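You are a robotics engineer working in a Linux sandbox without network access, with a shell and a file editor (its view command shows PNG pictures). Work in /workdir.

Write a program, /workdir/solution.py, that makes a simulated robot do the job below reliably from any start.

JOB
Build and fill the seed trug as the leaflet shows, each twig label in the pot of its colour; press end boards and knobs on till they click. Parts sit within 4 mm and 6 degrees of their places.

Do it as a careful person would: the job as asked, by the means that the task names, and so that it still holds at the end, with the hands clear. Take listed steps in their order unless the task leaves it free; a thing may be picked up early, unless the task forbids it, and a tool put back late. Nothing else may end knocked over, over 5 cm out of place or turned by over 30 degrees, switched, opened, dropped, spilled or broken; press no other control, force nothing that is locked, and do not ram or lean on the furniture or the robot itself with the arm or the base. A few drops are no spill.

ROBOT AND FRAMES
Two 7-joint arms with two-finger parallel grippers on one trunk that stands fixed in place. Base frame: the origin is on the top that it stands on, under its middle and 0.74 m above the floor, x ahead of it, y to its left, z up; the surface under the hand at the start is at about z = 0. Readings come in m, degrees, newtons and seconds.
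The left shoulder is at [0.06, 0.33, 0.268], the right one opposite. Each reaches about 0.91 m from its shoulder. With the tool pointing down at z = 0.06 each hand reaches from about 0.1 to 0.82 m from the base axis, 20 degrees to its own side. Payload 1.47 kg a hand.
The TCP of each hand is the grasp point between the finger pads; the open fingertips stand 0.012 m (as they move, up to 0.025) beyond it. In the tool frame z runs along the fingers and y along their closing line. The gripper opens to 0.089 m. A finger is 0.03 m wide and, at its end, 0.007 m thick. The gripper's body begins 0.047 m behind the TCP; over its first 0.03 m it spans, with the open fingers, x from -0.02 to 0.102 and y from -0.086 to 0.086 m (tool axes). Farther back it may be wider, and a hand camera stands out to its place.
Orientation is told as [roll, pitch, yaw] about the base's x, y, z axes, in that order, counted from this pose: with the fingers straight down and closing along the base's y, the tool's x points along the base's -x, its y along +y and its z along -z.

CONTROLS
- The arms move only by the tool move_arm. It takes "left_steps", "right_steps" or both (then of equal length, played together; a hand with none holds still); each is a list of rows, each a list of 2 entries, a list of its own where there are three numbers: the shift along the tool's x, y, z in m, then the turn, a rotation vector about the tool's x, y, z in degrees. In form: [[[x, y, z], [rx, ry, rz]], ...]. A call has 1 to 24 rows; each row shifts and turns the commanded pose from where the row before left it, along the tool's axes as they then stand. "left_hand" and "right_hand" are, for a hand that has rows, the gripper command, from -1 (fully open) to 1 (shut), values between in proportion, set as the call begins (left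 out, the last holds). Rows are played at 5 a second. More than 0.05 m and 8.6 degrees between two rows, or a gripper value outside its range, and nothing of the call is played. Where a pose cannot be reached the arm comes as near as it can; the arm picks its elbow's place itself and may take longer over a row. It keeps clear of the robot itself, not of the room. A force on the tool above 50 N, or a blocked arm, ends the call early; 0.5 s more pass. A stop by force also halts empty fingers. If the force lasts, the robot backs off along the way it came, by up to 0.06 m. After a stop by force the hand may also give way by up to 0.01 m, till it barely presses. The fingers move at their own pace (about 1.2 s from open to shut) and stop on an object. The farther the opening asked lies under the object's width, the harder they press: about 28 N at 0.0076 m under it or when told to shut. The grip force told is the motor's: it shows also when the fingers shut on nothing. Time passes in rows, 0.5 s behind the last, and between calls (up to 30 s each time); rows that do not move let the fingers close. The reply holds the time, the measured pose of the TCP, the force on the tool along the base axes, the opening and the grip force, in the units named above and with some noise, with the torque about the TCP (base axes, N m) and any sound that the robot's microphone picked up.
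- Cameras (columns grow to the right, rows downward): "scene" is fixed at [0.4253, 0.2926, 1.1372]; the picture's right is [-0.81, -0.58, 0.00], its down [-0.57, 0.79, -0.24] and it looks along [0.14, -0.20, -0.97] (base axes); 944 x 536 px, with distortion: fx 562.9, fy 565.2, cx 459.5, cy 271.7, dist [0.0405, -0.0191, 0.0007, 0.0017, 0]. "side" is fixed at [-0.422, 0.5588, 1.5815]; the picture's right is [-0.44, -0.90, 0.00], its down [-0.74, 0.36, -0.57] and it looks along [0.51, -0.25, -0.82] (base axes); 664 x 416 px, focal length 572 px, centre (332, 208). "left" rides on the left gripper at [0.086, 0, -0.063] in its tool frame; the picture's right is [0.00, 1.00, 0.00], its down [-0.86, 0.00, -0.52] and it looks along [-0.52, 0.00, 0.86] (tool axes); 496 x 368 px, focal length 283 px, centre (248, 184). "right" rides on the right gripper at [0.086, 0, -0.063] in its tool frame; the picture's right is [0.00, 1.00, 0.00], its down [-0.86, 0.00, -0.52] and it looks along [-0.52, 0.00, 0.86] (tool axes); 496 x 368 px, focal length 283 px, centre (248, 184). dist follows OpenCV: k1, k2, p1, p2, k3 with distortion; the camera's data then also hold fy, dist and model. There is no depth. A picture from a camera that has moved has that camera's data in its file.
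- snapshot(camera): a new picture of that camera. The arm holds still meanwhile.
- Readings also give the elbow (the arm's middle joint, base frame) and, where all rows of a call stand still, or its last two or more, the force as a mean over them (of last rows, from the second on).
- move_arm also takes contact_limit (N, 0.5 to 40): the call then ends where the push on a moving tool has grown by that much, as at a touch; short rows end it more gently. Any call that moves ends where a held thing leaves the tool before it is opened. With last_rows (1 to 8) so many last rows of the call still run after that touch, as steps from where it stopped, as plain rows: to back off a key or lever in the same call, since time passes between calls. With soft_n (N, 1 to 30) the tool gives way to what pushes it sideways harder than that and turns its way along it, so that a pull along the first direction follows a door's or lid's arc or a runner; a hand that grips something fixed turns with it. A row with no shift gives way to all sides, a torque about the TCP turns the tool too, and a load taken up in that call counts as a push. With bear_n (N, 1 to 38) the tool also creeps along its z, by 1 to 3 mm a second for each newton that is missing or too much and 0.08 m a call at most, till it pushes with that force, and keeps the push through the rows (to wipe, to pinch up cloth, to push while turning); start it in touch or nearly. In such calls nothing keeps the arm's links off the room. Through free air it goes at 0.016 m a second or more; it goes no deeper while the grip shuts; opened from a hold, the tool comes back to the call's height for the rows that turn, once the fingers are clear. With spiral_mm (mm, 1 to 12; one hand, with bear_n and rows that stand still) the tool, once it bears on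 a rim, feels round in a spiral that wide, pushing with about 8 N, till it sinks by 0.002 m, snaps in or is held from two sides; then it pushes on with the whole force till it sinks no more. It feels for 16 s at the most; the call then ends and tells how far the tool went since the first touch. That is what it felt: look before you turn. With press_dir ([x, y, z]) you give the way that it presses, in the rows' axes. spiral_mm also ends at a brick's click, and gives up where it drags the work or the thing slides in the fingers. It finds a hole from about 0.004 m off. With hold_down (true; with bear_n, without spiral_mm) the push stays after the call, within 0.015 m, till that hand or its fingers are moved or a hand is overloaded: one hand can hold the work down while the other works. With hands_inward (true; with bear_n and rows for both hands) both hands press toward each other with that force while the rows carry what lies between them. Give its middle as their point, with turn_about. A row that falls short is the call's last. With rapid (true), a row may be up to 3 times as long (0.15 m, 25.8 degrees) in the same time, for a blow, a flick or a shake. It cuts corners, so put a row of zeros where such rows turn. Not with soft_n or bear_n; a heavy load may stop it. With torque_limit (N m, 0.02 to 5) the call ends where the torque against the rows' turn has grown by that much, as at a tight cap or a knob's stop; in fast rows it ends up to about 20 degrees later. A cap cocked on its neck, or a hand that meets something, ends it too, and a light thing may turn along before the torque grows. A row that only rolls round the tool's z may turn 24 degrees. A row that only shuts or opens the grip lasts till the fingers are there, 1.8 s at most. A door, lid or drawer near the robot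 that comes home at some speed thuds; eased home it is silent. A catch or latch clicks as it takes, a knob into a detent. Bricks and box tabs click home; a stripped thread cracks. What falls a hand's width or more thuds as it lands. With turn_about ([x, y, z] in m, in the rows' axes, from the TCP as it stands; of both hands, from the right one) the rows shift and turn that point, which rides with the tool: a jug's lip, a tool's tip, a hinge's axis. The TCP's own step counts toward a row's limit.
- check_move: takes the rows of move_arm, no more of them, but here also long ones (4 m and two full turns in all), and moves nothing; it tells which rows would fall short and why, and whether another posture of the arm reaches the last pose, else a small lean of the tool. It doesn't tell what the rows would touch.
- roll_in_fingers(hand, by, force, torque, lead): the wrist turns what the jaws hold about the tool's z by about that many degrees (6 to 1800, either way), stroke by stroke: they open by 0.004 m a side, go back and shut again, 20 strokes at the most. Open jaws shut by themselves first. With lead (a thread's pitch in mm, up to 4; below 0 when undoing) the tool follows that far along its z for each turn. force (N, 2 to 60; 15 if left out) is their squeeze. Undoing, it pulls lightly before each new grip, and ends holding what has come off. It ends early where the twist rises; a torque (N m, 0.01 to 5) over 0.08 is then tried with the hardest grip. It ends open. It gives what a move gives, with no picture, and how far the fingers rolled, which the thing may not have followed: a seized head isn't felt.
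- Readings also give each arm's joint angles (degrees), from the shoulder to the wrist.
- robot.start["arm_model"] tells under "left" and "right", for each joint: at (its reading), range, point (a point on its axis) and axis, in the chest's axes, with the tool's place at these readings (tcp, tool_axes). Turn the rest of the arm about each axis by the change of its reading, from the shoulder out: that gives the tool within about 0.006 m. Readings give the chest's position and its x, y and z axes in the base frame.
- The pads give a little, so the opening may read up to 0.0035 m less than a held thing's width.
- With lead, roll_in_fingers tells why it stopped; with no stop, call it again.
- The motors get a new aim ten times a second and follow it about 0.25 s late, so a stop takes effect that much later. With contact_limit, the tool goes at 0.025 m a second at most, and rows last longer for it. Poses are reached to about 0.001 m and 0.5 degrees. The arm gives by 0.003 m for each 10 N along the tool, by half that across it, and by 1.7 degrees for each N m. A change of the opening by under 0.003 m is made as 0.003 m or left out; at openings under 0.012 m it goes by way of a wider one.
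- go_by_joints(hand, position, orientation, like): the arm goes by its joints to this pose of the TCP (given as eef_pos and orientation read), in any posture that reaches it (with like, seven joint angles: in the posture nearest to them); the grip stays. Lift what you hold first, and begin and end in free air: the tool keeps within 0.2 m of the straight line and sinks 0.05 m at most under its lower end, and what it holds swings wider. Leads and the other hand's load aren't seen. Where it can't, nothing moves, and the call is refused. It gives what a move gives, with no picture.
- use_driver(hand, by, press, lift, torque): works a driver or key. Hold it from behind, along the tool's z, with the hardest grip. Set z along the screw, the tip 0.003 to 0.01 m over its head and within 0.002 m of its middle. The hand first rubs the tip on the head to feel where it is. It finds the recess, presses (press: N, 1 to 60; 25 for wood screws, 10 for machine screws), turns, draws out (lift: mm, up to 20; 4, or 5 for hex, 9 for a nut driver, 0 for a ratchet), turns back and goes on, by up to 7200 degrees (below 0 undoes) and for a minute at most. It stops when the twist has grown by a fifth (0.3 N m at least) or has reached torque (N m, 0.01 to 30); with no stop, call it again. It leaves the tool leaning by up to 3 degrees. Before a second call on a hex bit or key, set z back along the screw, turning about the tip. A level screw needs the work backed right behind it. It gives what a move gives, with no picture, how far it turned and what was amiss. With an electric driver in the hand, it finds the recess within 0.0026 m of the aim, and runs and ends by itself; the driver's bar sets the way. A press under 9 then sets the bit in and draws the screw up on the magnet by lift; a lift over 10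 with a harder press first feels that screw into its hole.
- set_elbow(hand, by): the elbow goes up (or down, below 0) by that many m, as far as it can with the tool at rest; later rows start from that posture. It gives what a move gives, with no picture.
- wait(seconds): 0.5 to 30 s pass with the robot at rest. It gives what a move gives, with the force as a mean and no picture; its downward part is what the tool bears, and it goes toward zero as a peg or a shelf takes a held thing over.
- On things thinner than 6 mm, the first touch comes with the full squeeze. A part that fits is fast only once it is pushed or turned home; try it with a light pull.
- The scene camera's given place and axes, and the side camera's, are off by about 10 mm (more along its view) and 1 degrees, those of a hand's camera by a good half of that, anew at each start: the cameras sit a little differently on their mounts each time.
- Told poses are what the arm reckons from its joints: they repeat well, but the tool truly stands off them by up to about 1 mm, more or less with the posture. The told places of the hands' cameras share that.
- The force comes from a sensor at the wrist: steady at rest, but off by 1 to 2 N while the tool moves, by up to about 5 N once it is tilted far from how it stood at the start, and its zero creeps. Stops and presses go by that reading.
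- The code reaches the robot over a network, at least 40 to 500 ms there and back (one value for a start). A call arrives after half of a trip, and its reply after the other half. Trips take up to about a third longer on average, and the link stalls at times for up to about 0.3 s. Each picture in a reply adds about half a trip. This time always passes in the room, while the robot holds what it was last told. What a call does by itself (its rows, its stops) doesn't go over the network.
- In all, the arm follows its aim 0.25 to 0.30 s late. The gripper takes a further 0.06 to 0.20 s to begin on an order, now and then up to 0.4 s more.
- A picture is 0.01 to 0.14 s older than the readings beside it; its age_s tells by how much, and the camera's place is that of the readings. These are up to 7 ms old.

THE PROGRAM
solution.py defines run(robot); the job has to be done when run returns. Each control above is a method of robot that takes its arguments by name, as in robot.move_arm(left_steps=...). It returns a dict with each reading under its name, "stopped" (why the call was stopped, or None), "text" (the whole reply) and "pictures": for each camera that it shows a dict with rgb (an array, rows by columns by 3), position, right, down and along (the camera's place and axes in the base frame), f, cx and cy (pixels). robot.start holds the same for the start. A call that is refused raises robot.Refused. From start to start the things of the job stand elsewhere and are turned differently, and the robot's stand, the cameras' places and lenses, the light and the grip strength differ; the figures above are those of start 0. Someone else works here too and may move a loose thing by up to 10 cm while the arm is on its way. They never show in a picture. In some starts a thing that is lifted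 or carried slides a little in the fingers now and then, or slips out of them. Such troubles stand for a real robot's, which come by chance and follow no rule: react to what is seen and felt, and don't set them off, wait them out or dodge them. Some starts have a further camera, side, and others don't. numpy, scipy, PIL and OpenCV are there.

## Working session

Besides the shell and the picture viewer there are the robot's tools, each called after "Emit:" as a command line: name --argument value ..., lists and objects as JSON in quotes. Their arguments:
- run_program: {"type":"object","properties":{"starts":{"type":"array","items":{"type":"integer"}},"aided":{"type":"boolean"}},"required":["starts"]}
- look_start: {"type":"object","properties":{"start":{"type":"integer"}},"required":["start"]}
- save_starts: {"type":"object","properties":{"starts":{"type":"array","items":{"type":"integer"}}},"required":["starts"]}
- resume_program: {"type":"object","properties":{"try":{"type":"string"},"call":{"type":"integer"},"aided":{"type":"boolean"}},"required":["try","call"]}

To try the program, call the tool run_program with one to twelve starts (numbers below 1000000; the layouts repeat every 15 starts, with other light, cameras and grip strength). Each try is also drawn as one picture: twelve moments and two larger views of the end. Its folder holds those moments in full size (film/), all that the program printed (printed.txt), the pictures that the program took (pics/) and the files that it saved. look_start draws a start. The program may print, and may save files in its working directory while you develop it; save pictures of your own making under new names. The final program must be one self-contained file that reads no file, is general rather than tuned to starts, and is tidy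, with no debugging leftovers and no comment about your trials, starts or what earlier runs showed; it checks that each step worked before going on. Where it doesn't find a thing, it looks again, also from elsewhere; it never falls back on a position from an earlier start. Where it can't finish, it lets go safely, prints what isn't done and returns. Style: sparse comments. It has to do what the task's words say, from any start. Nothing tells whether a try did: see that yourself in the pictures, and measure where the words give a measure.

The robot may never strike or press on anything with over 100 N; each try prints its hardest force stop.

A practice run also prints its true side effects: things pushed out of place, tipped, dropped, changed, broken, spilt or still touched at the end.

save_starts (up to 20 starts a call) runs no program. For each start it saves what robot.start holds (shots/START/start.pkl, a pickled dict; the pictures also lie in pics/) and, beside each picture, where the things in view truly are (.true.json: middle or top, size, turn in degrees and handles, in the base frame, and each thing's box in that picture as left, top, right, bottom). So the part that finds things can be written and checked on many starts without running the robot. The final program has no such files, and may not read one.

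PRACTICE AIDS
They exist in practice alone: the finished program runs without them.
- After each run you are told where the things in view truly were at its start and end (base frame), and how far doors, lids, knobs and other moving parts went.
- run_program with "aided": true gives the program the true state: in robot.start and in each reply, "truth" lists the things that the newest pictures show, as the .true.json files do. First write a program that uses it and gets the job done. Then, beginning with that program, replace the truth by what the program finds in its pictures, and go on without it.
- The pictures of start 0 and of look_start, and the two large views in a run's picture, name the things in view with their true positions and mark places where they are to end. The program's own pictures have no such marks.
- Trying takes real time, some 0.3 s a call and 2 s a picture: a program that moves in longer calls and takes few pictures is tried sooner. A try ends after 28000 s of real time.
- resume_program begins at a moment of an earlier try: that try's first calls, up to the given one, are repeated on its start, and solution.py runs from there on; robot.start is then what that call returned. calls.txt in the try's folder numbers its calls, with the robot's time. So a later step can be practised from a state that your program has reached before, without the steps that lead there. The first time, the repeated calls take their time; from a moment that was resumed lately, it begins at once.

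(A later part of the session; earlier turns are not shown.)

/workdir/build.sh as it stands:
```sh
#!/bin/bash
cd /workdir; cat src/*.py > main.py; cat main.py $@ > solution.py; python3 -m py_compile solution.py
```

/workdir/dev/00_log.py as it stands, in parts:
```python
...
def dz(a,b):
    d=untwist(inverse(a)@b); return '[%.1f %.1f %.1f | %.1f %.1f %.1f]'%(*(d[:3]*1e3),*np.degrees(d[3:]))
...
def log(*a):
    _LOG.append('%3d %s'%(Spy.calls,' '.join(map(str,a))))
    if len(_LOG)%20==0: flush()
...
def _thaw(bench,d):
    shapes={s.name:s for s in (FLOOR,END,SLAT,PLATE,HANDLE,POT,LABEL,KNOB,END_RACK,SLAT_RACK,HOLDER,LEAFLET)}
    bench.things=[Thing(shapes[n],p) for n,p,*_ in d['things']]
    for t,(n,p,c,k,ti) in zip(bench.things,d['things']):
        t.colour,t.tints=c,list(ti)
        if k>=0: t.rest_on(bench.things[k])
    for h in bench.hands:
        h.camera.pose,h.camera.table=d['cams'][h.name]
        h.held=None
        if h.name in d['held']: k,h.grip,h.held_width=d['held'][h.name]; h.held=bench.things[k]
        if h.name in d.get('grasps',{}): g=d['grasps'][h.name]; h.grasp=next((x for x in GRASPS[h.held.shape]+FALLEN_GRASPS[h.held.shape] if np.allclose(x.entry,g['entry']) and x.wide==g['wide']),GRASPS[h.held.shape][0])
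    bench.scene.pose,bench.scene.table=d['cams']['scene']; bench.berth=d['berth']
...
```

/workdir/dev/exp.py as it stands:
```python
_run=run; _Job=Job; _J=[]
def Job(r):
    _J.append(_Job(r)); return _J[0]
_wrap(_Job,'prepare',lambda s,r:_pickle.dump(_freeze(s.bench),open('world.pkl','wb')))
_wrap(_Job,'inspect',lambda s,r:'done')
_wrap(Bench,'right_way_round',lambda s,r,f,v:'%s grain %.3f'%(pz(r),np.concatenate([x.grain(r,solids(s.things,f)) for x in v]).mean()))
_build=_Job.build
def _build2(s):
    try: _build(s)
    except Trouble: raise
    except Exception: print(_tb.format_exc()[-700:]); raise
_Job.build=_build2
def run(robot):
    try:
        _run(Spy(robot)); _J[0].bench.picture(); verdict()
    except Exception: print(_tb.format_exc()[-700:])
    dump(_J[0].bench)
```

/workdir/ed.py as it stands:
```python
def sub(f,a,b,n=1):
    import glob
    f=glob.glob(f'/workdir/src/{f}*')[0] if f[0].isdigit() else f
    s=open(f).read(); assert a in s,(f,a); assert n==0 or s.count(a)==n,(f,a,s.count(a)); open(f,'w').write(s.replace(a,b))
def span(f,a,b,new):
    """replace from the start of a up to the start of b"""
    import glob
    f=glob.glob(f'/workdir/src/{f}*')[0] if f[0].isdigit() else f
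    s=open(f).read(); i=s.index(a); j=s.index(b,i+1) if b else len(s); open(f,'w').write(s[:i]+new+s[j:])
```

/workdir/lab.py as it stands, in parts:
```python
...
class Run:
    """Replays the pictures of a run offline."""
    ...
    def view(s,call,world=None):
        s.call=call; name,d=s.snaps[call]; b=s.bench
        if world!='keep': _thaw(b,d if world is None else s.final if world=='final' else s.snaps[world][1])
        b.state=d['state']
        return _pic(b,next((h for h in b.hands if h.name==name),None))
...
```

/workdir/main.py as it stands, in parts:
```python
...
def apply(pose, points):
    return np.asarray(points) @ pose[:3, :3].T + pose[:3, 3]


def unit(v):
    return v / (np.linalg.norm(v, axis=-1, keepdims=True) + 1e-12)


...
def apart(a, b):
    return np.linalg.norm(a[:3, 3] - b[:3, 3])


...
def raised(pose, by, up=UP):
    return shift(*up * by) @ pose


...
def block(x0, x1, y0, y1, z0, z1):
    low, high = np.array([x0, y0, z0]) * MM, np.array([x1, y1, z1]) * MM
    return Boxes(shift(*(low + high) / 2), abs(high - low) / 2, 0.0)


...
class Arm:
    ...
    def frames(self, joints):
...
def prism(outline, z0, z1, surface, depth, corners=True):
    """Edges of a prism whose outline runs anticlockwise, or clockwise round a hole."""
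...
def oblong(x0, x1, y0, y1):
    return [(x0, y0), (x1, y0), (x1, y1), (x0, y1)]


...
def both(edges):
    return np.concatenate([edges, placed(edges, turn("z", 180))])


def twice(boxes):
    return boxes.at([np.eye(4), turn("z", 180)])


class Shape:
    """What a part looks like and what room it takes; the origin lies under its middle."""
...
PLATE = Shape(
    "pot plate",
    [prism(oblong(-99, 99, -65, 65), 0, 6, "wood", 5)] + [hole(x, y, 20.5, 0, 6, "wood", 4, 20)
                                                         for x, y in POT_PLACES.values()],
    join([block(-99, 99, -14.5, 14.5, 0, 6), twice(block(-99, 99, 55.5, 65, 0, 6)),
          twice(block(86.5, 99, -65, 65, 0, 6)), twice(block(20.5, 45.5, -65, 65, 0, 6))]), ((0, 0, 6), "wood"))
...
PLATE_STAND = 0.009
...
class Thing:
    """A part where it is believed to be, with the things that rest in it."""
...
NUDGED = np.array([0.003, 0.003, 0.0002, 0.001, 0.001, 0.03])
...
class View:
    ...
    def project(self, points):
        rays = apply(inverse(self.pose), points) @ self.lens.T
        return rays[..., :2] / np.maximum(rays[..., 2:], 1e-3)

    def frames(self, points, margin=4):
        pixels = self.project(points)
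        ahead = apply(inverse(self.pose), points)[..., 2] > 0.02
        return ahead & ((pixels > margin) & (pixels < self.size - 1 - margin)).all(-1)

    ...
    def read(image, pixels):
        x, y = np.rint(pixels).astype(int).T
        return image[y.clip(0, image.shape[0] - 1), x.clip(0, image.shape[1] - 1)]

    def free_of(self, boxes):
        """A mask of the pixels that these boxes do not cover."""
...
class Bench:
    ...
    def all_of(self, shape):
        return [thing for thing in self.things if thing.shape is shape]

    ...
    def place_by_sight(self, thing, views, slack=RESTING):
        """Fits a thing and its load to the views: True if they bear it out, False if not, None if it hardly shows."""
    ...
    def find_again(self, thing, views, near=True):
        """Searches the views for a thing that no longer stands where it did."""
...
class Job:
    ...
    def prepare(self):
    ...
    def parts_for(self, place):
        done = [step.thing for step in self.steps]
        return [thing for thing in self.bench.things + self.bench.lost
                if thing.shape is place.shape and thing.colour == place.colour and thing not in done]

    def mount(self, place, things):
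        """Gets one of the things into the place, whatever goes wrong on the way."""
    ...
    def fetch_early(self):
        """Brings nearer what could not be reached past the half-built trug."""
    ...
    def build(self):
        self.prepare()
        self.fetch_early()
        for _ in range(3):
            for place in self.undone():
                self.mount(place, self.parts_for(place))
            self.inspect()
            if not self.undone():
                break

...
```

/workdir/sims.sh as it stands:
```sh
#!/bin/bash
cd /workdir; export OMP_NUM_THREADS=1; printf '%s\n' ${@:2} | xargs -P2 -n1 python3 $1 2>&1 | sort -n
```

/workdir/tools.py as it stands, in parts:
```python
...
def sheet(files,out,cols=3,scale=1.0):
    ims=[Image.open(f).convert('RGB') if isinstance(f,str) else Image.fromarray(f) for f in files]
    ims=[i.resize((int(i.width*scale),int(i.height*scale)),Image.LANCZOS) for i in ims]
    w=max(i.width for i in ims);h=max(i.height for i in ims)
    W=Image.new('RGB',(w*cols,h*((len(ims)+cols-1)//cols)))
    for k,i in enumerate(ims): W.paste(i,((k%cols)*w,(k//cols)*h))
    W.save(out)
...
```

View /workdir/v/a.png

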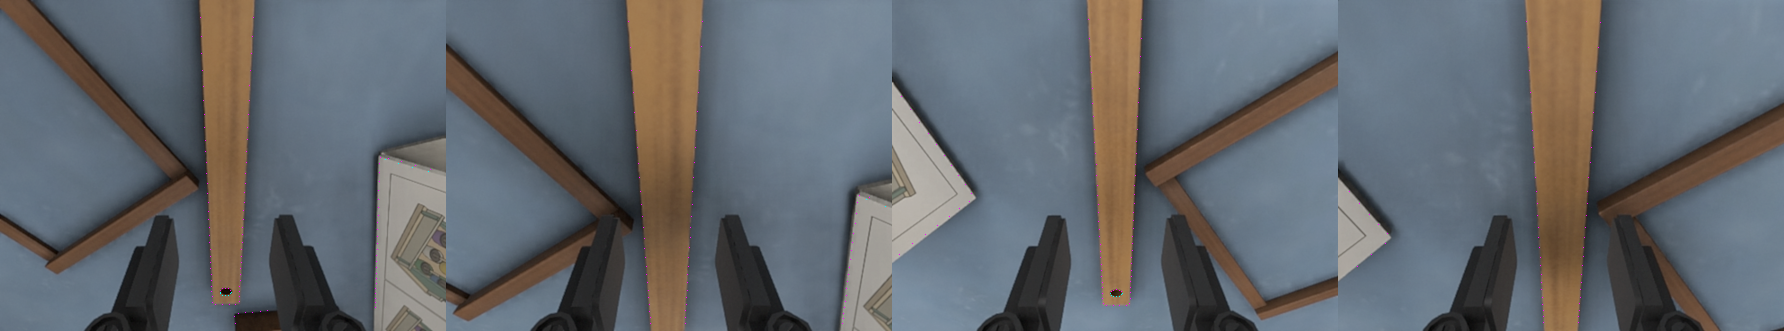

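```bash
cd /workdir && sed -n '/^PLATE = /,/^$/p;/^END_RACK/,/^$/p;/^class Thing/,$p' src/30_shapes.py; grep -n "PLATE" src/[4-8]*.py | cut -c1-150; python3 - <<'E'
from lab import *
ims=[]
for n in ('042_start112','042_start109','042_start108'):
    r=Run(n); L=open(r.dir+'/log.txt').read().split('\n')
    c0=next(int(l.split()[0]) for l in L if 'HELD pot plate' in l)
    c=[k for k in r.calls if k<c0][-1]; P=next(t[1] for t in r.snaps[c][1]['things'] if t[0]=='pot plate')
    u,w=np.meshgrid(np.linspace(-.11,.11,660),np.linspace(.08,-.08,480)); pts=apply(P,np.stack([u,w,0*u],-1)); T=[]
    for k in r.calls:
        if k<c0+10: continue
        v=r.view(k)
        d=unit(v.eye-P[:3,3])
        if v.frames(pts[::40,::40]).mean()>.5 and d[2]>.75 and apart(v.pose,P)<.45:
            px=v.project(pts).astype(np.float32); im=cv2.remap(v.rgb,px,None,cv2.INTER_CUBIC); m=cv2.remap(v.free_of(v.body),px,None,cv2.INTER_NEAREST)
            im[m==0]=np.nan; T.append(im)
    print(n,len(T))
    if T:
        im=np.ascontiguousarray(np.nan_to_num(np.nanmedian(T,0)).clip(0,255).astype(np.uint8))
        for x in range(-100,101,10): cv2.line(im,(int((x+110)*3),234),(int((x+110)*3),246+6*(x%50==0)),(255,255,0))
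        for y in range(-70,71,10): cv2.line(im,(324,int((80-y)*3)),(336+6*(y%50==0),int((80-y)*3)),(255,255,0))
        ims.append(im)
sheet(ims,'v/a.png',cols=3)
E
```

```text
PLATE = Shape(
    "pot plate",
    [prism(oblong(-99, 99, -65, 65), 0, 6, "wood", 5)] + [hole(x, y, 20.5, 0, 6, "wood", 4, 20)
                                                         for x, y in POT_PLACES.values()],
    join([block(-99, 99, -14.5, 14.5, 0, 6), twice(block(-99, 99, 55.5, 65, 0, 6)),
          twice(block(86.5, 99, -65, 65, 0, 6)), twice(block(20.5, 45.5, -65, 65, 0, 6))]), ((0, 0, 6), "wood"))

END_RACK = Shape("end rack", [prism(oblong(-60, 60, -48, 48), 0, 18, "dark", 6)],
                 block(-60, 60, -48, 48, 0, 18), ((0, 0, 18), "dark"))
RIDGES = ((13, 21), (31, 39))
SLAT_RACK = Shape(
    "slat rack", [prism(oblong(-50, 50, -41, 41), 0, 12, "dark", 5),
                  *[both(prism(oblong(-50, 50, *y), 12, 23, "none", 4)) for y in RIDGES]],
    block(-50, 50, -41, 41, 0, 23), ((0, 0, 12), "dark"),
    solid=join([block(-50, 50, -41, 41, 0, 12), *[twice(block(-50, 50, *y, 12, 23)) for y in RIDGES]]))
HOLDER = Shape("label holder", [prism(oblong(-118, 118, -17, 17), 0, 26, "dark", 7)],
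               block(-118, 118, -17, 17, 0, 26), ((0, 0, 20), "any"))

class Thing:
    """A part where it is believed to be, with the things that rest in it."""

    def __init__(self, shape, pose, carrier=None):
        self.shape, self.pose, self.carrier, self.load = shape, pose, None, []
        self.colour, self.tints, self.seen_from = "", [], np.inf
        self.rest_on(carrier)

    def __str__(self):
        return f"{self.colour} {self.shape.name}".strip()

    def rest_on(self, carrier):
        if self.carrier:
            self.carrier.load.remove(self)
        self.carrier = carrier
        if carrier:
            carrier.load.append(self)

    def with_load(self):
        return [self] + [thing for part in self.load for thing in part.with_load()]

    def move(self, pose):
        change = pose @ inverse(self.pose)
        for thing in self.with_load():
            thing.pose = change @ thing.pose

    def edges(self):
        edges = self.shape.edges.copy()
        edges["surface"][edges["surface"] == SURFACES.index("paint")] = SURFACES.index(self.colour or "any")
        return edges

    def whole(self):
        """Its shape in its colour, together with what rests in it."""
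        if not self.load or self.shape is HOLDER:
            shape = copy.copy(self.shape)
            shape.edges = self.edges()
            return shape
        parts = [(part.shape, inverse(self.pose) @ part.pose) for part in self.with_load()]
        return Shape(self.shape.name, [placed(shape.edges, pose) for shape, pose in parts],
                     join(shape.boxes.at(pose) for shape, pose in parts), ((0, 0, 25), "any"),
                     solid=join(shape.solid.at(pose) for shape, pose in parts))

    def boxes(self):
        return self.shape.boxes.at(self.pose)

    def solid(self):
        return self.shape.solid.at(self.pose)


src/60_bench.py:3:NEEDED = {FLOOR: 1, LEAFLET: 1, PLATE: 1, END_RACK: 1, SLAT_RACK: 1, HANDLE: 1, HOLDER: 1, POT: 6, KNOB: 2}
src/60_bench.py:182:                rest = shift(z=PLATE_STAND if shape is PLATE else 0)
src/60_bench.py:268:        if thing.shape in (PLATE, HANDLE) and lean_of(thing.pose) > 120:
src/70_grips.py:40:PLATE_WEBS = ((0, 0, 0, 29, 0), (66, 0, 0, 29, 1.5), (-66, 0, 0, 29, 1.5),
src/70_grips.py:42:PLATE_DIPS = (*[(tilt, z, 0) for tilt in (0, 8, 15, 20) for z in (-4, -1.5)], (30, 0.4, 5.5), (40, 2.6, 9.3),
src/70_grips.py:48:    PLATE: [Grasp(apply(flat(x, y, z, yaw), (-lead * side, 0, 0)), 0, width, tilt * side, cost + (z + 4) / 3, yaw, 34)
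src/70_grips.py:49:            for x, y, yaw, width, cost in PLATE_WEBS for tilt, z, lead in PLATE_DIPS
src/70_grips.py:78:    PLATE: [],
src/70_grips.py:85:RISE = {END: 0.095, SLAT: 0.07, PLATE: 0.07, HANDLE: 0.05, POT: 0.07, LABEL: 0.07, KNOB: 0.05}
src/80_job.py:3:GATES = {END: [0.019], SLAT: [0.042], PLATE: [0.125, 0.026], POT: [0.032], LABEL: [0.043], HANDLE: [0.028],
src/80_job.py:6:SEATED = {END: 0.004, SLAT: 0.003, PLATE: 0.003, POT: 0.004, LABEL: 0.008, HANDLE: 0.003, KNOB: 0.005}
src/80_job.py:39:            Place(PLATE, floor, shift(z=0.032)),
src/80_job.py:78:        for rest in [rest for rest in RESTS[shape] if shape is not PLATE or not rest[2, 3]] + list(further):
042_start112 1
042_start109 25
042_start108 0<stdin>:17: RuntimeWarning: All-NaN slice encountered
```

View /workdir/v/a.png

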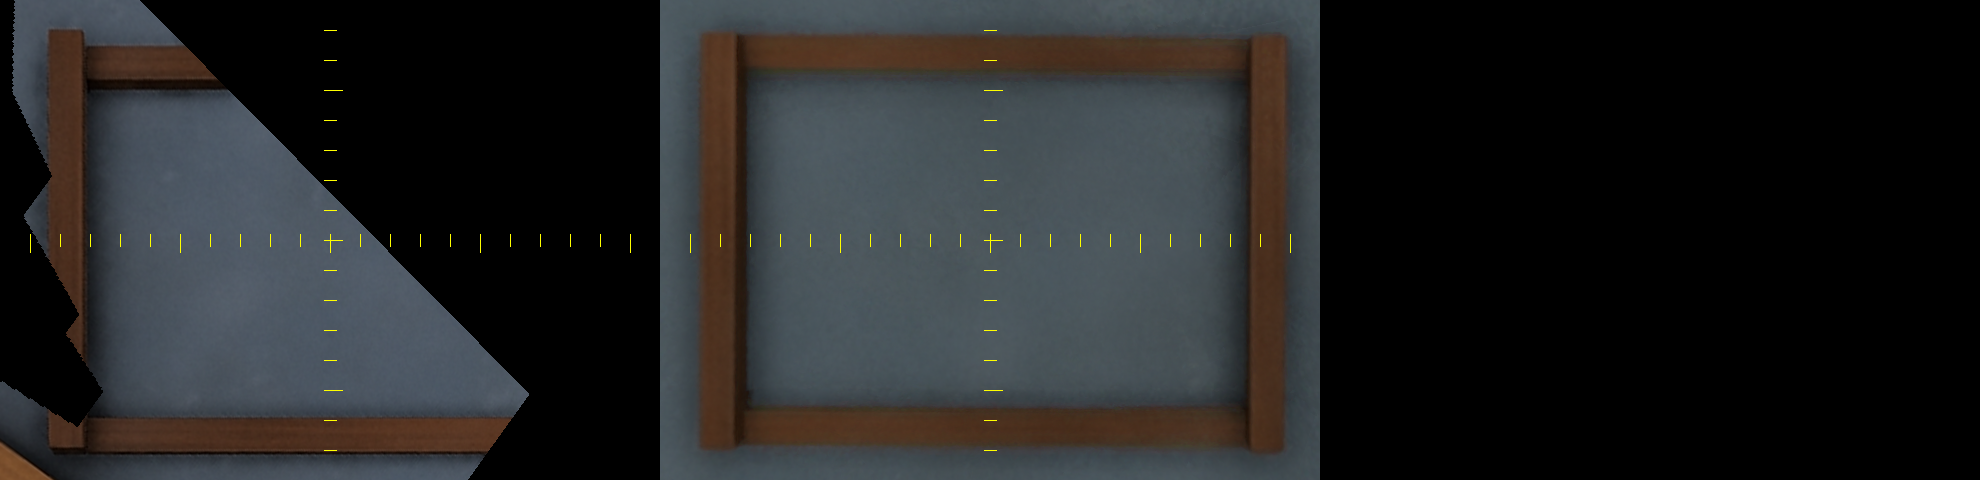

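```bash
cd /workdir && python3 - <<'E'
from ed import sub
sub('30','''RIDGES = (''','''PLATE_FRAME = Shape(
    "plate stand", [prism(oblong(-97, 97, -68, 68), 0, 7, "dark", 5), prism(oblong(-86, 86, -57, 57)[::-1], 0, 7, "dark", 5)],
    twice(block(85, 98, -70, 70, 0, 9) + block(-85, 85, 56, 69, 0, 6)), ((91, 0, 9), "dark"))
RIDGES = (''')
sub('30','''    "plate stand", [prism(oblong(-97, 97, -68, 68), 0, 7, "dark", 5), prism(oblong(-86, 86, -57, 57)[::-1], 0, 7, "dark", 5)],
    twice(block(85, 98, -70, 70, 0, 9) + block(-85, 85, 56, 69, 0, 6)), ((91, 0, 9), "dark"))''','''    "plate stand", [both(prism(oblong(86, 97, -69, 69), 0, 9, "dark", 4)), both(prism(oblong(-86, 86, 57, 68), 0, 5, "dark", 4))],
    twice(block(86, 97, -69, 69, 0, 9) + block(-86, 86, 57, 68, 0, 5)), ((91, 0, 9), "dark"))''')
sub('30','''    "plate stand", [both(prism(oblong(86, 97, -69, 69), 0, 9, "dark", 4)), both(prism(oblong(-86, 86, 57, 68), 0, 5, "dark", 4))],
''','''    "plate stand", [both(prism(oblong(86, 97, -69, 69), 0, 9, "dark", 4)),
                    both(prism(oblong(-86, 86, 57, 68), 0, 5, "dark", 4))],
''')
sub('80','''        self.prepare()
        self.fetch_early()
''','''        self.prepare()
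        frame = Thing(PLATE_FRAME, raised(self.bench.all_of(PLATE)[0].pose, -PLATE_STAND))
        self.fetch_early()
''')
sub('80','''                self.mount(place, self.parts_for(place))
''','''                self.mount(place, self.parts_for(place))
                if place.shape is PLATE and frame not in self.bench.things:
                    self.bench.things.append(frame)
''')
E
sed -i 's/HOLDER,LEAFLET)}/HOLDER,LEAFLET,PLATE_FRAME)}/' dev/00_log.py; ./build.sh dev/00_log.py dev/exp.py; python3 - <<'E'
from lab import *
ims=[]; S=[]
for n in ('042_start112','042_start109','042_start108','042_start105','042_start110','042_start111'):
    r=Run(n); L=open(r.dir+'/log.txt').read().split('\n')
    c0=next(int(l.split()[0]) for l in L if 'HELD pot plate' in l)
    c=[k for k in r.calls if k<c0][-1]; P=next(t[1] for t in r.snaps[c][1]['things'] if t[0]=='pot plate')
    f=Thing(PLATE_FRAME,raised(P,-PLATE_STAND)); P0=f.pose; res=[]
    for k in r.calls:
        if k<c0+25: continue
        v=r.view(k); b=r.bench; b.things.append(f)
        ok=b.place_by_sight(f,[v],NUDGED)
        if ok is False: ok='again' if b.find_again(f,[v]) else False
        if ok is not None: res.append(ok)
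    print(n,[(x,res.count(x)) for x in (True,False,'again')],dz(P0,f.pose))
E
```

```text
042_start112 [(True, 72), (False, 3), ('again', 0)] [2.5 3.2 0.7 | -0.2 0.0 -0.0]
042_start109 [(True, 126), (False, 6), ('again', 0)] [1.3 -0.0 1.2 | -0.2 -0.2 -0.3]
042_start108 [(True, 62), (False, 0), ('again', 0)] [-2.4 2.7 1.7 | -0.3 0.2 -0.2]
042_start105 [(True, 62), (False, 2), ('again', 0)] [1.3 -2.3 0.6 | 0.2 0.1 -0.1]
042_start110 [(True, 78), (False, 1), ('again', 0)] [0.7 -1.5 1.1 | 0.1 0.2 -0.4]
042_start111 [(True, 54), (False, 0), ('again', 0)] [-1.7 1.9 0.2 | -0.1 -0.0 0.0]
```

```bash
cd /workdir && ./sims.sh t_sim.py 2 8 2>&1 | tail -8 | cut -c1-200; awk 'length>120' main.py
```

```text
2: 426 calls 736s robot, 119s cpu | knob right t60 c12.8; green pot left t50 c3.8 VIA (550.0 190.0 
8: 412 calls 714s robot, 124s cpu | pot plate left t20 c8.9 VIA (565.0 300.0 
```

Emit:
run_program --starts '[107,109,112,113,115,117,118,119,120,121]' --aided true

```text
start 107: the program ran to its end; ended at 1662 s after 756 calls; force stops 0; side effects: none; picture: runs/043_start107/film.png
truly, at the start (base frame, m): trug floor middle [0.487, 0.025, 0.016], turned -178.0 degrees; side slat middle [0.198, -0.038, 0.029], turned 176.0 degrees; side slat middle [0.195, -0.09, 0.029], turned 176.0 degrees; pot plate middle [0.746, -0.041, 0.012], turned -180.0 degrees; red thumb pot middle [0.664, 0.1, 0.023], turned -39.0 degrees; red twig label middle [0.238, 0.041, 0.049], turned 169.0 degrees; yellow thumb pot middle [0.442, 0.183, 0.023], turned -71.0 degrees; yellow twig label middle [0.12, 0.064, 0.049], turned 169.0 degrees; blue thumb pot middle [0.208, 0.241, 0.023], turned 140.0 degrees; blue twig label middle [0.316, 0.025, 0.049], turned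 169.0 degrees; purple thumb pot middle [0.305, -0.145, 0.023], turned 11.0 degrees; purple twig label middle [0.159, 0.056, 0.049], turned 169.0 degrees; white thumb pot middle [0.606, 0.207, 0.023], turned -84.0 degrees; white twig label middle [0.198, 0.048, 0.049], turned 169.0 degrees; green thumb pot middle [0.912, 0.132, 0.023], turned -4.0 degrees; green twig label middle [0.277, 0.033, 0.049], turned 169.0 degrees
truly, at the end (base frame, m): trug floor middle [0.487, 0.023, 0.016], turned -178.0 degrees; side slat middle [0.486, 0.093, 0.033], turned -178.0 degrees; side slat middle [0.489, -0.047, 0.033], turned -178.0 degrees; pot plate middle [0.488, 0.023, 0.035], turned -178.0 degrees; red thumb pot middle [0.554, -0.011, 0.037], turned -48.0 degrees; red twig label middle [0.555, -0.012, 0.07], turned 135.0 degrees; yellow thumb pot middle [0.487, -0.013, 0.037], turned -112.0 degrees; yellow twig label middle [0.486, -0.013, 0.07], turned 165.0 degrees; blue thumb pot middle [0.422, -0.016, 0.037], turned -140.0 degrees; blue twig label middle [0.422, -0.016, 0.07], turned 142.0 degrees; purple thumb pot middle [0.552, 0.059, 0.037], turned 33.0 degrees; purple twig label middle [0.552, 0.058, 0.07], turned 130.0 degrees; white thumb pot middle [0.485, 0.058, 0.037], turned -132.0 degrees; white twig label middle [0.485, 0.057, 0.07], turned 139.0 degrees; green thumb pot middle [0.42, 0.055, 0.037], turned -42.0 degrees; green twig label middle [0.42, 0.054, 0.07], turned 130.0 degrees
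knob: the knob does not sit right
handle: the handle is not where it was
The trug is built and filled.
TRUE board x0, slat x2 1.5/0, plate x1 1.0/0, b pot x6 1.7/0, label x6 2.5/0, andle x0, knob x0
real 1534 s cpu 289 s

start 109: the program ran to its end; ended at 1266 s after 624 calls; force stops 0; side effects: none; picture: runs/043_start109/film.png
truly, at the start (base frame, m): trug floor middle [0.475, 0.032, 0.016], turned -179.0 degrees; side slat middle [0.199, -0.074, 0.029], turned -167.0 degrees; side slat middle [0.21, -0.124, 0.029], turned -167.0 degrees; pot plate middle [0.743, -0.072, 0.012], turned 168.0 degrees; red thumb pot middle [0.843, -0.24, 0.023], turned -87.0 degrees; red twig label middle [0.222, 0.035, 0.049], turned 166.0 degrees; yellow thumb pot middle [0.434, 0.292, 0.023], turned 154.0 degrees; yellow twig label middle [0.106, 0.064, 0.049], turned 166.0 degrees; blue thumb pot middle [0.136, 0.195, 0.023], turned 119.0 degrees; blue twig label middle [0.3, 0.015, 0.049], turned 166.0 degrees; purple thumb pot middle [0.337, 0.213, 0.023], turned 96.0 degrees; purple twig label middle [0.145, 0.054, 0.049], turned 166.0 degrees; white thumb pot middle [0.602, 0.192, 0.023], turned 179.0 degrees; white twig label middle [0.184, 0.044, 0.049], turned 166.0 degrees; green thumb pot middle [0.729, 0.149, 0.023], turned 135.0 degrees; green twig label middle [0.261, 0.025, 0.049], turned 166.0 degrees
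truly, at the end (base frame, m): trug floor middle [0.474, 0.031, 0.016], turned -179.0 degrees; side slat middle [0.473, 0.101, 0.033], turned -179.0 degrees; side slat middle [0.476, -0.039, 0.033], turned -179.0 degrees; pot plate middle [0.473, 0.03, 0.035], turned -179.0 degrees; red thumb pot middle [0.541, -0.002, 0.037], turned -97.0 degrees; red twig label middle [0.541, -0.002, 0.07], turned -107.0 degrees; yellow thumb pot middle [0.475, -0.004, 0.037], turned 157.0 degrees; yellow twig label middle [0.473, -0.004, 0.07], turned 129.0 degrees; blue thumb pot middle [0.409, -0.005, 0.037], turned -149.0 degrees; blue twig label middle [0.409, -0.006, 0.07], turned 124.0 degrees; purple thumb pot middle [0.538, 0.067, 0.037], turned 63.0 degrees; purple twig label middle [0.538, 0.067, 0.07], turned 131.0 degrees; white thumb pot middle [0.473, 0.066, 0.037], turned -168.0 degrees; white twig label middle [0.474, 0.067, 0.07], turned 134.0 degrees; green thumb pot middle [0.407, 0.065, 0.037], turned 70.0 degrees; green twig label middle [0.408, 0.064, 0.07], turned 139.0 degrees
blue pot: the blue pot is not where it was
blue pot: the blue pot is not where it was
The trug is built and filled.
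TRUE board x0, slat x2 0.9/0, plate x1 1.4/0, b pot x6 1.4/0, label x6 1.6/3, andle x0, knob x0
real 1257 s cpu 211 s

start 112: the program ran to its end; ended at 1411 s after 688 calls; force stops 0; side effects: none; picture: runs/043_start112/film.png
truly, at the start (base frame, m): trug floor middle [0.444, 0.222, 0.016], turned -27.0 degrees; side slat middle [0.205, -0.049, 0.029], turned 180.0 degrees; side slat middle [0.205, -0.101, 0.029], turned 180.0 degrees; pot plate middle [0.778, -0.007, 0.012], turned -160.0 degrees; red thumb pot middle [0.851, 0.159, 0.023], turned 21.0 degrees; red twig label middle [0.27, 0.007, 0.049], turned -179.0 degrees; yellow thumb pot middle [0.236, 0.104, 0.023], turned 37.0 degrees; yellow twig label middle [0.15, 0.006, 0.049], turned -179.0 degrees; blue thumb pot middle [0.139, 0.245, 0.023], turned -52.0 degrees; blue twig label middle [0.35, 0.008, 0.049], turned -179.0 degrees; purple thumb pot middle [0.102, 0.128, 0.023], turned 84.0 degrees; purple twig label middle [0.19, 0.006, 0.049], turned -179.0 degrees; white thumb pot middle [0.559, -0.001, 0.023], turned -87.0 degrees; white twig label middle [0.23, 0.007, 0.049], turned -179.0 degrees; green thumb pot middle [0.663, 0.292, 0.023], turned -68.0 degrees; green twig label middle [0.31, 0.008, 0.049], turned -179.0 degrees
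truly, at the end (base frame, m): trug floor middle [0.443, 0.222, 0.016], turned -27.0 degrees; side slat middle [0.411, 0.16, 0.033], turned 153.0 degrees; side slat middle [0.474, 0.284, 0.033], turned 153.0 degrees; pot plate middle [0.442, 0.222, 0.035], turned 153.0 degrees; red thumb pot middle [0.4, 0.282, 0.037], turned 139.0 degrees; red twig label middle [0.401, 0.282, 0.07], turned -150.0 degrees; yellow thumb pot middle [0.459, 0.253, 0.037], turned 50.0 degrees; yellow twig label middle [0.459, 0.253, 0.07], turned -37.0 degrees; blue thumb pot middle [0.518, 0.223, 0.037], turned 177.0 degrees; blue twig label middle [0.518, 0.223, 0.07], turned -160.0 degrees; purple thumb pot middle [0.369, 0.221, 0.037], turned 42.0 degrees; purple twig label middle [0.369, 0.221, 0.07], turned 132.0 degrees; white thumb pot middle [0.427, 0.191, 0.037], turned -101.0 degrees; white twig label middle [0.427, 0.19, 0.07], turned 117.0 degrees; green thumb pot middle [0.486, 0.161, 0.037], turned 129.0 degrees; green twig label middle [0.485, 0.161, 0.07], turned 137.0 degrees
green pot: the green pot slipped out of the left hand
handle: the handle slipped out of the right hand
The trug is built and filled.
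TRUE board x0, slat x2 1.1/0, plate x1 1.0/0, b pot x6 1.2/0, label x6 1.5/0, andle x0, knob x0
real 1430 s cpu 269 s

start 113: the program ran to its end; ended at 1339 s after 664 calls; force stops 0; side effects: none; picture: runs/043_start113/film.png
truly, at the start (base frame, m): trug floor middle [0.59, 0.025, 0.016], turned 180.0 degrees; side slat middle [0.254, -0.045, 0.029], turned -172.0 degrees; side slat middle [0.261, -0.096, 0.029], turned -172.0 degrees; pot plate middle [0.857, -0.007, 0.012], turned 153.0 degrees; red thumb pot middle [0.865, 0.176, 0.023], turned 108.0 degrees; red twig label middle [0.295, 0.034, 0.049], turned 178.0 degrees; yellow thumb pot middle [0.372, 0.204, 0.023], turned -154.0 degrees; yellow twig label middle [0.175, 0.038, 0.049], turned 178.0 degrees; blue thumb pot middle [0.31, 0.124, 0.023], turned -96.0 degrees; blue twig label middle [0.375, 0.032, 0.049], turned 178.0 degrees; purple thumb pot middle [0.282, -0.217, 0.023], turned 77.0 degrees; purple twig label middle [0.215, 0.037, 0.049], turned 178.0 degrees; white thumb pot middle [0.41, 0.119, 0.023], turned -133.0 degrees; white twig label middle [0.255, 0.036, 0.049], turned 178.0 degrees; green thumb pot middle [0.555, 0.167, 0.023], turned -87.0 degrees; green twig label middle [0.335, 0.033, 0.049], turned 178.0 degrees
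truly, at the end (base frame, m): trug floor middle [0.59, 0.024, 0.016], turned 180.0 degrees; side slat middle [0.591, 0.094, 0.033], turned 0.0 degrees; side slat middle [0.59, -0.046, 0.033], turned 180.0 degrees; pot plate middle [0.59, 0.023, 0.035], turned 179.0 degrees; red thumb pot middle [0.657, -0.013, 0.037], turned 84.0 degrees; red twig label middle [0.656, -0.014, 0.07], turned -172.0 degrees; yellow thumb pot middle [0.591, -0.011, 0.037], turned 176.0 degrees; yellow twig label middle [0.59, -0.012, 0.07], turned -176.0 degrees; blue thumb pot middle [0.522, -0.013, 0.037], turned -62.0 degrees; blue twig label middle [0.521, -0.013, 0.07], turned 167.0 degrees; purple thumb pot middle [0.657, 0.059, 0.037], turned 64.0 degrees; purple twig label middle [0.657, 0.059, 0.07], turned -171.0 degrees; white thumb pot middle [0.591, 0.059, 0.037], turned -153.0 degrees; white twig label middle [0.59, 0.059, 0.07], turned -151.0 degrees; green thumb pot middle [0.525, 0.06, 0.037], turned -100.0 degrees; green twig label middle [0.526, 0.06, 0.07], turned 140.0 degrees
white label: the white label is no longer over its place
The trug is built and filled.
TRUE board x0, slat x2 1.1/0, plate x1 1.0/0, b pot x6 2.8/0, label x6 3.6/0, andle x0, knob x0
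real 1385 s cpu 250 s

start 115: the program ran to its end; ended at 1349 s after 675 calls; force stops 0; side effects: none; picture: runs/043_start115/film.png
truly, at the start (base frame, m): trug floor middle [0.486, 0.111, 0.016], turned -74.0 degrees; side slat middle [0.185, -0.118, 0.029], turned -178.0 degrees; side slat middle [0.187, -0.17, 0.029], turned -178.0 degrees; pot plate middle [0.802, -0.015, 0.012], turned 170.0 degrees; red thumb pot middle [0.87, 0.284, 0.023], turned -122.0 degrees; red twig label middle [0.224, -0.023, 0.049], turned 174.0 degrees; yellow thumb pot middle [0.233, 0.292, 0.023], turned -61.0 degrees; yellow twig label middle [0.104, -0.012, 0.049], turned 174.0 degrees; blue thumb pot middle [0.331, 0.064, 0.023], turned 1.0 degrees; blue twig label middle [0.303, -0.031, 0.049], turned 174.0 degrees; purple thumb pot middle [0.239, 0.095, 0.023], turned -123.0 degrees; purple twig label middle [0.144, -0.016, 0.049], turned 174.0 degrees; white thumb pot middle [0.668, 0.186, 0.023], turned 145.0 degrees; white twig label middle [0.184, -0.02, 0.049], turned 174.0 degrees; green thumb pot middle [0.69, 0.314, 0.023], turned 147.0 degrees; green twig label middle [0.264, -0.027, 0.049], turned 174.0 degrees
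truly, at the end (base frame, m): trug floor middle [0.485, 0.111, 0.016], turned -74.0 degrees; side slat middle [0.553, 0.13, 0.033], turned -74.0 degrees; side slat middle [0.418, 0.092, 0.033], turned -74.0 degrees; pot plate middle [0.486, 0.111, 0.035], turned 106.0 degrees; red thumb pot middle [0.501, 0.185, 0.037], turned -49.0 degrees; red twig label middle [0.501, 0.185, 0.07], turned -147.0 degrees; yellow thumb pot middle [0.52, 0.12, 0.037], turned 174.0 degrees; yellow twig label middle [0.52, 0.12, 0.07], turned 166.0 degrees; blue thumb pot middle [0.538, 0.058, 0.037], turned -21.0 degrees; blue twig label middle [0.537, 0.058, 0.07], turned -169.0 degrees; purple thumb pot middle [0.435, 0.165, 0.037], turned -15.0 degrees; purple twig label middle [0.435, 0.165, 0.07], turned -165.0 degrees; white thumb pot middle [0.453, 0.101, 0.037], turned -127.0 degrees; white twig label middle [0.453, 0.101, 0.07], turned -158.0 degrees; green thumb pot middle [0.47, 0.038, 0.037], turned 84.0 degrees; green twig label middle [0.471, 0.039, 0.07], turned 177.0 degrees
white pot: the white pot slipped out of the left hand
The trug is built and filled.
TRUE board x0, slat x2 0.8/0, plate x1 1.0/0, b pot x6 1.8/0, label x6 1.8/0, andle x0, knob x0
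real 1395 s cpu 246 s

start 117: the program ran to its end; ended at 1276 s after 660 calls; force stops 0; side effects: none; picture: runs/043_start117/film.png
truly, at the start (base frame, m): trug floor middle [0.478, 0.02, 0.016], turned -178.0 degrees; side slat middle [0.208, -0.049, 0.029], turned 172.0 degrees; side slat middle [0.201, -0.101, 0.029], turned 172.0 degrees; pot plate middle [0.79, -0.004, 0.012], turned 164.0 degrees; red thumb pot middle [0.822, 0.213, 0.023], turned 95.0 degrees; red twig label middle [0.226, 0.027, 0.049], turned 174.0 degrees; yellow thumb pot middle [0.385, 0.18, 0.023], turned -106.0 degrees; yellow twig label middle [0.106, 0.039, 0.049], turned 174.0 degrees; blue thumb pot middle [0.197, 0.218, 0.023], turned -119.0 degrees; blue twig label middle [0.305, 0.019, 0.049], turned 174.0 degrees; purple thumb pot middle [0.088, 0.117, 0.023], turned 16.0 degrees; purple twig label middle [0.146, 0.035, 0.049], turned 174.0 degrees; white thumb pot middle [0.622, 0.237, 0.023], turned -128.0 degrees; white twig label middle [0.186, 0.031, 0.049], turned 174.0 degrees; green thumb pot middle [0.488, 0.244, 0.023], turned 174.0 degrees; green twig label middle [0.265, 0.023, 0.049], turned 174.0 degrees
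truly, at the end (base frame, m): trug floor middle [0.535, 0.03, 0.016], turned -180.0 degrees; side slat middle [0.534, 0.101, 0.033], turned 0.0 degrees; side slat middle [0.535, -0.04, 0.033], turned -180.0 degrees; pot plate middle [0.535, 0.029, 0.035], turned -180.0 degrees; red thumb pot middle [0.601, -0.005, 0.037], turned 59.0 degrees; red twig label middle [0.601, -0.005, 0.07], turned 169.0 degrees; yellow thumb pot middle [0.535, -0.006, 0.037], turned -95.0 degrees; yellow twig label middle [0.535, -0.006, 0.07], turned 176.0 degrees; blue thumb pot middle [0.469, -0.006, 0.037], turned -76.0 degrees; blue twig label middle [0.469, -0.005, 0.07], turned 108.0 degrees; purple thumb pot middle [0.6, 0.065, 0.037], turned -5.0 degrees; purple twig label middle [0.6, 0.065, 0.07], turned 107.0 degrees; white thumb pot middle [0.536, 0.065, 0.037], turned -173.0 degrees; white twig label middle [0.535, 0.065, 0.07], turned 145.0 degrees; green thumb pot middle [0.469, 0.064, 0.037], turned -162.0 degrees; green twig label middle [0.47, 0.064, 0.07], turned 101.0 degrees
The trug is built and filled.
TRUE board x0, slat x2 1.4/0, plate x1 1.0/0, b pot x6 1.0/0, label x6 1.4/0, andle x0, knob x0
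real 1334 s cpu 237 s

start 118: the program ran to its end; ended at 2167 s after 894 calls; force stops 0; side effects: none; picture: runs/043_start118/film.png
truly, at the start (base frame, m): trug floor middle [0.602, 0.011, 0.016], turned 178.0 degrees; side slat middle [0.3, -0.044, 0.029], turned -171.0 degrees; side slat middle [0.309, -0.095, 0.029], turned -171.0 degrees; pot plate middle [0.864, 0.022, 0.012], turned 169.0 degrees; red thumb pot middle [0.733, 0.185, 0.023], turned 136.0 degrees; red twig label middle [0.285, 0.038, 0.049], turned 179.0 degrees; yellow thumb pot middle [0.36, 0.104, 0.023], turned 86.0 degrees; yellow twig label middle [0.165, 0.04, 0.049], turned 179.0 degrees; blue thumb pot middle [0.433, 0.032, 0.023], turned 93.0 degrees; blue twig label middle [0.365, 0.037, 0.049], turned 179.0 degrees; purple thumb pot middle [0.392, 0.249, 0.023], turned -86.0 degrees; purple twig label middle [0.205, 0.039, 0.049], turned 179.0 degrees; white thumb pot middle [0.497, 0.216, 0.023], turned -116.0 degrees; white twig label middle [0.245, 0.038, 0.049], turned 179.0 degrees; green thumb pot middle [0.579, 0.155, 0.023], turned 88.0 degrees; green twig label middle [0.325, 0.037, 0.049], turned 179.0 degrees
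truly, at the end (base frame, m): trug floor middle [0.56, 0.003, 0.016], turned 177.0 degrees; side slat middle [0.556, -0.067, 0.033], turned 177.0 degrees; side slat middle [0.564, 0.073, 0.033], turned 177.0 degrees; pot plate middle [0.559, 0.004, 0.035], turned 177.0 degrees; red thumb pot middle [0.624, -0.034, 0.037], turned 109.0 degrees; red twig label middle [0.621, -0.036, 0.07], turned -71.0 degrees; yellow thumb pot middle [0.558, -0.031, 0.037], turned 35.0 degrees; yellow twig label middle [0.555, -0.03, 0.07], turned 65.0 degrees; blue thumb pot middle [0.493, -0.03, 0.037], turned 61.0 degrees; blue twig label middle [0.49, -0.029, 0.07], turned -95.0 degrees; purple thumb pot middle [0.629, 0.034, 0.037], turned -122.0 degrees; purple twig label middle [0.626, 0.035, 0.07], turned 163.0 degrees; white thumb pot middle [0.562, 0.039, 0.037], turned 5.0 degrees; white twig label middle [0.559, 0.038, 0.07], turned 88.0 degrees; green thumb pot middle [0.494, 0.043, 0.037], turned -3.0 degrees; green twig label middle [0.164, 0.039, 0.049], turned 72.0 degrees
yellow label: the yellow label slipped out of the right hand
green label: the green label slipped out of the right hand
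green label: the green pot is not where it was
green label: the green pot was not found
green label: the green pot was not found
green label: the green pot was not found
Stopped: gave up on the green label.
Not done: green label, handle, knob, knob.
TRUE board x0, slat x2 0.6/0, plate x1 1.4/0, b pot x6 2.5/0, label x5 3.7/6, andle x0, knob x0
real 2159 s cpu 613 s

start 119: the program ran to its end; ended at 1224 s after 629 calls; force stops 0; side effects: none; picture: runs/043_start119/film.png
truly, at the start (base frame, m): trug floor middle [0.49, 0.181, 0.016], turned 116.0 degrees; side slat middle [0.209, -0.042, 0.029], turned -177.0 degrees; side slat middle [0.212, -0.094, 0.029], turned -177.0 degrees; pot plate middle [0.745, -0.015, 0.012], turned 179.0 degrees; red thumb pot middle [0.712, 0.322, 0.023], turned -111.0 degrees; red twig label middle [0.194, 0.053, 0.049], turned 178.0 degrees; yellow thumb pot middle [0.282, 0.176, 0.023], turned -175.0 degrees; yellow twig label middle [0.074, 0.057, 0.049], turned 178.0 degrees; blue thumb pot middle [0.416, -0.016, 0.023], turned 85.0 degrees; blue twig label middle [0.274, 0.049, 0.049], turned 178.0 degrees; purple thumb pot middle [0.156, 0.186, 0.023], turned -20.0 degrees; purple twig label middle [0.114, 0.056, 0.049], turned 178.0 degrees; white thumb pot middle [0.897, -0.065, 0.023], turned 27.0 degrees; white twig label middle [0.154, 0.054, 0.049], turned 178.0 degrees; green thumb pot middle [0.829, 0.177, 0.023], turned -24.0 degrees; green twig label middle [0.234, 0.051, 0.049], turned 178.0 degrees
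truly, at the end (base frame, m): trug floor middle [0.49, 0.181, 0.016], turned 116.0 degrees; side slat middle [0.427, 0.15, 0.033], turned 116.0 degrees; side slat middle [0.552, 0.213, 0.033], turned -64.0 degrees; pot plate middle [0.49, 0.181, 0.035], turned -64.0 degrees; red thumb pot middle [0.487, 0.107, 0.037], turned -126.0 degrees; red twig label middle [0.488, 0.106, 0.07], turned 88.0 degrees; yellow thumb pot middle [0.46, 0.165, 0.037], turned 155.0 degrees; yellow twig label middle [0.46, 0.165, 0.07], turned 146.0 degrees; blue thumb pot middle [0.429, 0.225, 0.037], turned 150.0 degrees; blue twig label middle [0.429, 0.225, 0.07], turned 137.0 degrees; purple thumb pot middle [0.551, 0.138, 0.037], turned -111.0 degrees; purple twig label middle [0.551, 0.138, 0.07], turned 161.0 degrees; white thumb pot middle [0.521, 0.197, 0.037], turned 20.0 degrees; white twig label middle [0.522, 0.198, 0.07], turned 95.0 degrees; green thumb pot middle [0.492, 0.256, 0.037], turned 66.0 degrees; green twig label middle [0.492, 0.256, 0.07], turned -125.0 degrees
red pot: the red pot is not where it was
The trug is built and filled.
TRUE board x0, slat x2 1.7/0, plate x1 0.0/0, b pot x6 1.6/0, label x6 1.7/0, andle x0, knob x0
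real 1232 s cpu 208 s

start 120: the program ran to its end; ended at 676 s after 175 calls; force stops 0; side effects: none; picture: runs/043_start120/film.png
truly, at the start (base frame, m): trug floor middle [0.509, 0.02, 0.016], turned 0.0 degrees; side slat middle [0.189, -0.046, 0.029], turned 174.0 degrees; side slat middle [0.183, -0.098, 0.029], turned 174.0 degrees; pot plate middle [0.772, -0.035, 0.012], turned 177.0 degrees; red thumb pot middle [0.835, 0.201, 0.023], turned 154.0 degrees; red twig label middle [0.207, 0.035, 0.049], turned 173.0 degrees; yellow thumb pot middle [0.1, 0.133, 0.023], turned -73.0 degrees; yellow twig label middle [0.088, 0.05, 0.049], turned 173.0 degrees; blue thumb pot middle [0.229, -0.213, 0.023], turned -89.0 degrees; blue twig label middle [0.286, 0.025, 0.049], turned 173.0 degrees; purple thumb pot middle [0.216, 0.153, 0.023], turned 89.0 degrees; purple twig label middle [0.128, 0.045, 0.049], turned 173.0 degrees; white thumb pot middle [0.503, 0.222, 0.023], turned 51.0 degrees; white twig label middle [0.167, 0.04, 0.049], turned 173.0 degrees; green thumb pot middle [0.62, 0.287, 0.023], turned 168.0 degrees; green twig label middle [0.247, 0.03, 0.049], turned 173.0 degrees
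truly, at the end (base frame, m): trug floor middle [0.51, 0.02, 0.016], turned 0.0 degrees; side slat middle [0.51, 0.09, 0.033], turned 180.0 degrees; side slat middle [0.51, -0.049, 0.033], turned 180.0 degrees; pot plate middle [0.511, 0.02, 0.035], turned 180.0 degrees; red thumb pot middle [0.444, 0.055, 0.037], turned -86.0 degrees; red twig label middle [0.207, 0.035, 0.049], turned 173.0 degrees; yellow thumb pot middle [0.1, 0.133, 0.023], turned -73.0 degrees; yellow twig label middle [0.088, 0.05, 0.049], turned 173.0 degrees; blue thumb pot middle [0.229, -0.213, 0.023], turned -89.0 degrees; blue twig label middle [0.286, 0.025, 0.049], turned 173.0 degrees; purple thumb pot middle [0.216, 0.153, 0.023], turned 89.0 degrees; purple twig label middle [0.128, 0.045, 0.049], turned 173.0 degrees; white thumb pot middle [0.503, 0.222, 0.023], turned 51.0 degrees; white twig label middle [0.167, 0.04, 0.049], turned 173.0 degrees; green thumb pot middle [0.62, 0.287, 0.023], turned 168.0 degrees; green twig label middle [0.247, 0.03, 0.049], turned 173.0 degrees
pot plate: no free way for the right arm
pot plate: no free way for the right arm
pot plate: no free way for the right arm
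yellow pot: no free way for the right arm
yellow pot: no free way for the right arm
yellow pot: no free way for the right arm
yellow pot: no free way for the right arm
yellow pot: no free way for the right arm
yellow pot: no free way for the right arm
yellow pot: no free way for the right arm
yellow pot: no free way for the right arm
yellow pot: no free way for the right arm
yellow pot: no free way for the right arm
yellow pot: no free way for the right arm
yellow pot: no free way for the right arm
yellow pot: no free way for the right arm
yellow pot: no free way for the right arm
yellow pot: no free way for the right arm
yellow pot: no free way for the right arm
yellow pot: no free way for the right arm
yellow pot: no free way for the right arm
yellow pot: no free way for the right arm
yellow pot: no free way for the right arm
yellow pot: no free way for the right arm
yellow pot: no free way for the right arm
yellow pot: no free way for the right arm
yellow pot: no free way for the right arm
Stopped: gave up on the yellow pot.
Not done: yellow pot, blue pot, purple pot, white pot, green pot, red label, yellow label, blue label, purple label, white label, green label, handle, knob, knob.
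TRUE board x0, slat x2 1.3/0, plate x1 1.0/0, b pot x1 0.0/0, label x0, andle x0, knob x0
real 1891 s cpu 927 s

start 121: the program ran to its end; ended at 1188 s after 617 calls; force stops 0; side effects: none; picture: runs/043_start121/film.png
truly, at the start (base frame, m): trug floor middle [0.496, 0.037, 0.016], turned 174.0 degrees; side slat middle [0.193, -0.119, 0.029], turned 171.0 degrees; side slat middle [0.185, -0.17, 0.029], turned 171.0 degrees; pot plate middle [0.755, -0.022, 0.012], turned 180.0 degrees; red thumb pot middle [0.859, 0.095, 0.023], turned -100.0 degrees; red twig label middle [0.247, -0.037, 0.049], turned -180.0 degrees; yellow thumb pot middle [0.459, 0.231, 0.023], turned -129.0 degrees; yellow twig label middle [0.127, -0.038, 0.049], turned -180.0 degrees; blue thumb pot middle [0.276, 0.287, 0.023], turned -94.0 degrees; blue twig label middle [0.327, -0.037, 0.049], turned -180.0 degrees; purple thumb pot middle [0.252, 0.16, 0.023], turned 23.0 degrees; purple twig label middle [0.167, -0.038, 0.049], turned -180.0 degrees; white thumb pot middle [0.668, 0.266, 0.023], turned -144.0 degrees; white twig label middle [0.207, -0.038, 0.049], turned -180.0 degrees; green thumb pot middle [0.717, 0.145, 0.023], turned 153.0 degrees; green twig label middle [0.287, -0.037, 0.049], turned -180.0 degrees
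truly, at the end (base frame, m): trug floor middle [0.496, 0.037, 0.016], turned 174.0 degrees; side slat middle [0.489, -0.033, 0.033], turned 174.0 degrees; side slat middle [0.503, 0.107, 0.033], turned 175.0 degrees; pot plate middle [0.496, 0.037, 0.035], turned 175.0 degrees; red thumb pot middle [0.559, -0.003, 0.037], turned -122.0 degrees; red twig label middle [0.558, -0.003, 0.07], turned -154.0 degrees; yellow thumb pot middle [0.494, 0.003, 0.037], turned -115.0 degrees; yellow twig label middle [0.494, 0.003, 0.07], turned -161.0 degrees; blue thumb pot middle [0.428, 0.009, 0.037], turned -45.0 degrees; blue twig label middle [0.429, 0.009, 0.07], turned -153.0 degrees; purple thumb pot middle [0.565, 0.064, 0.037], turned 18.0 degrees; purple twig label middle [0.565, 0.064, 0.07], turned -156.0 degrees; white thumb pot middle [0.5, 0.071, 0.037], turned -146.0 degrees; white twig label middle [0.5, 0.069, 0.07], turned -149.0 degrees; green thumb pot middle [0.434, 0.079, 0.037], turned 98.0 degrees; green twig label middle [0.433, 0.079, 0.07], turned -145.0 degrees
The trug is built and filled.
TRUE board x0, slat x2 0.6/0, plate x1 0.0/0, b pot x6 2.0/0, label x6 2.8/4, andle x0, knob x0
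real 1228 s cpu 215 s
```

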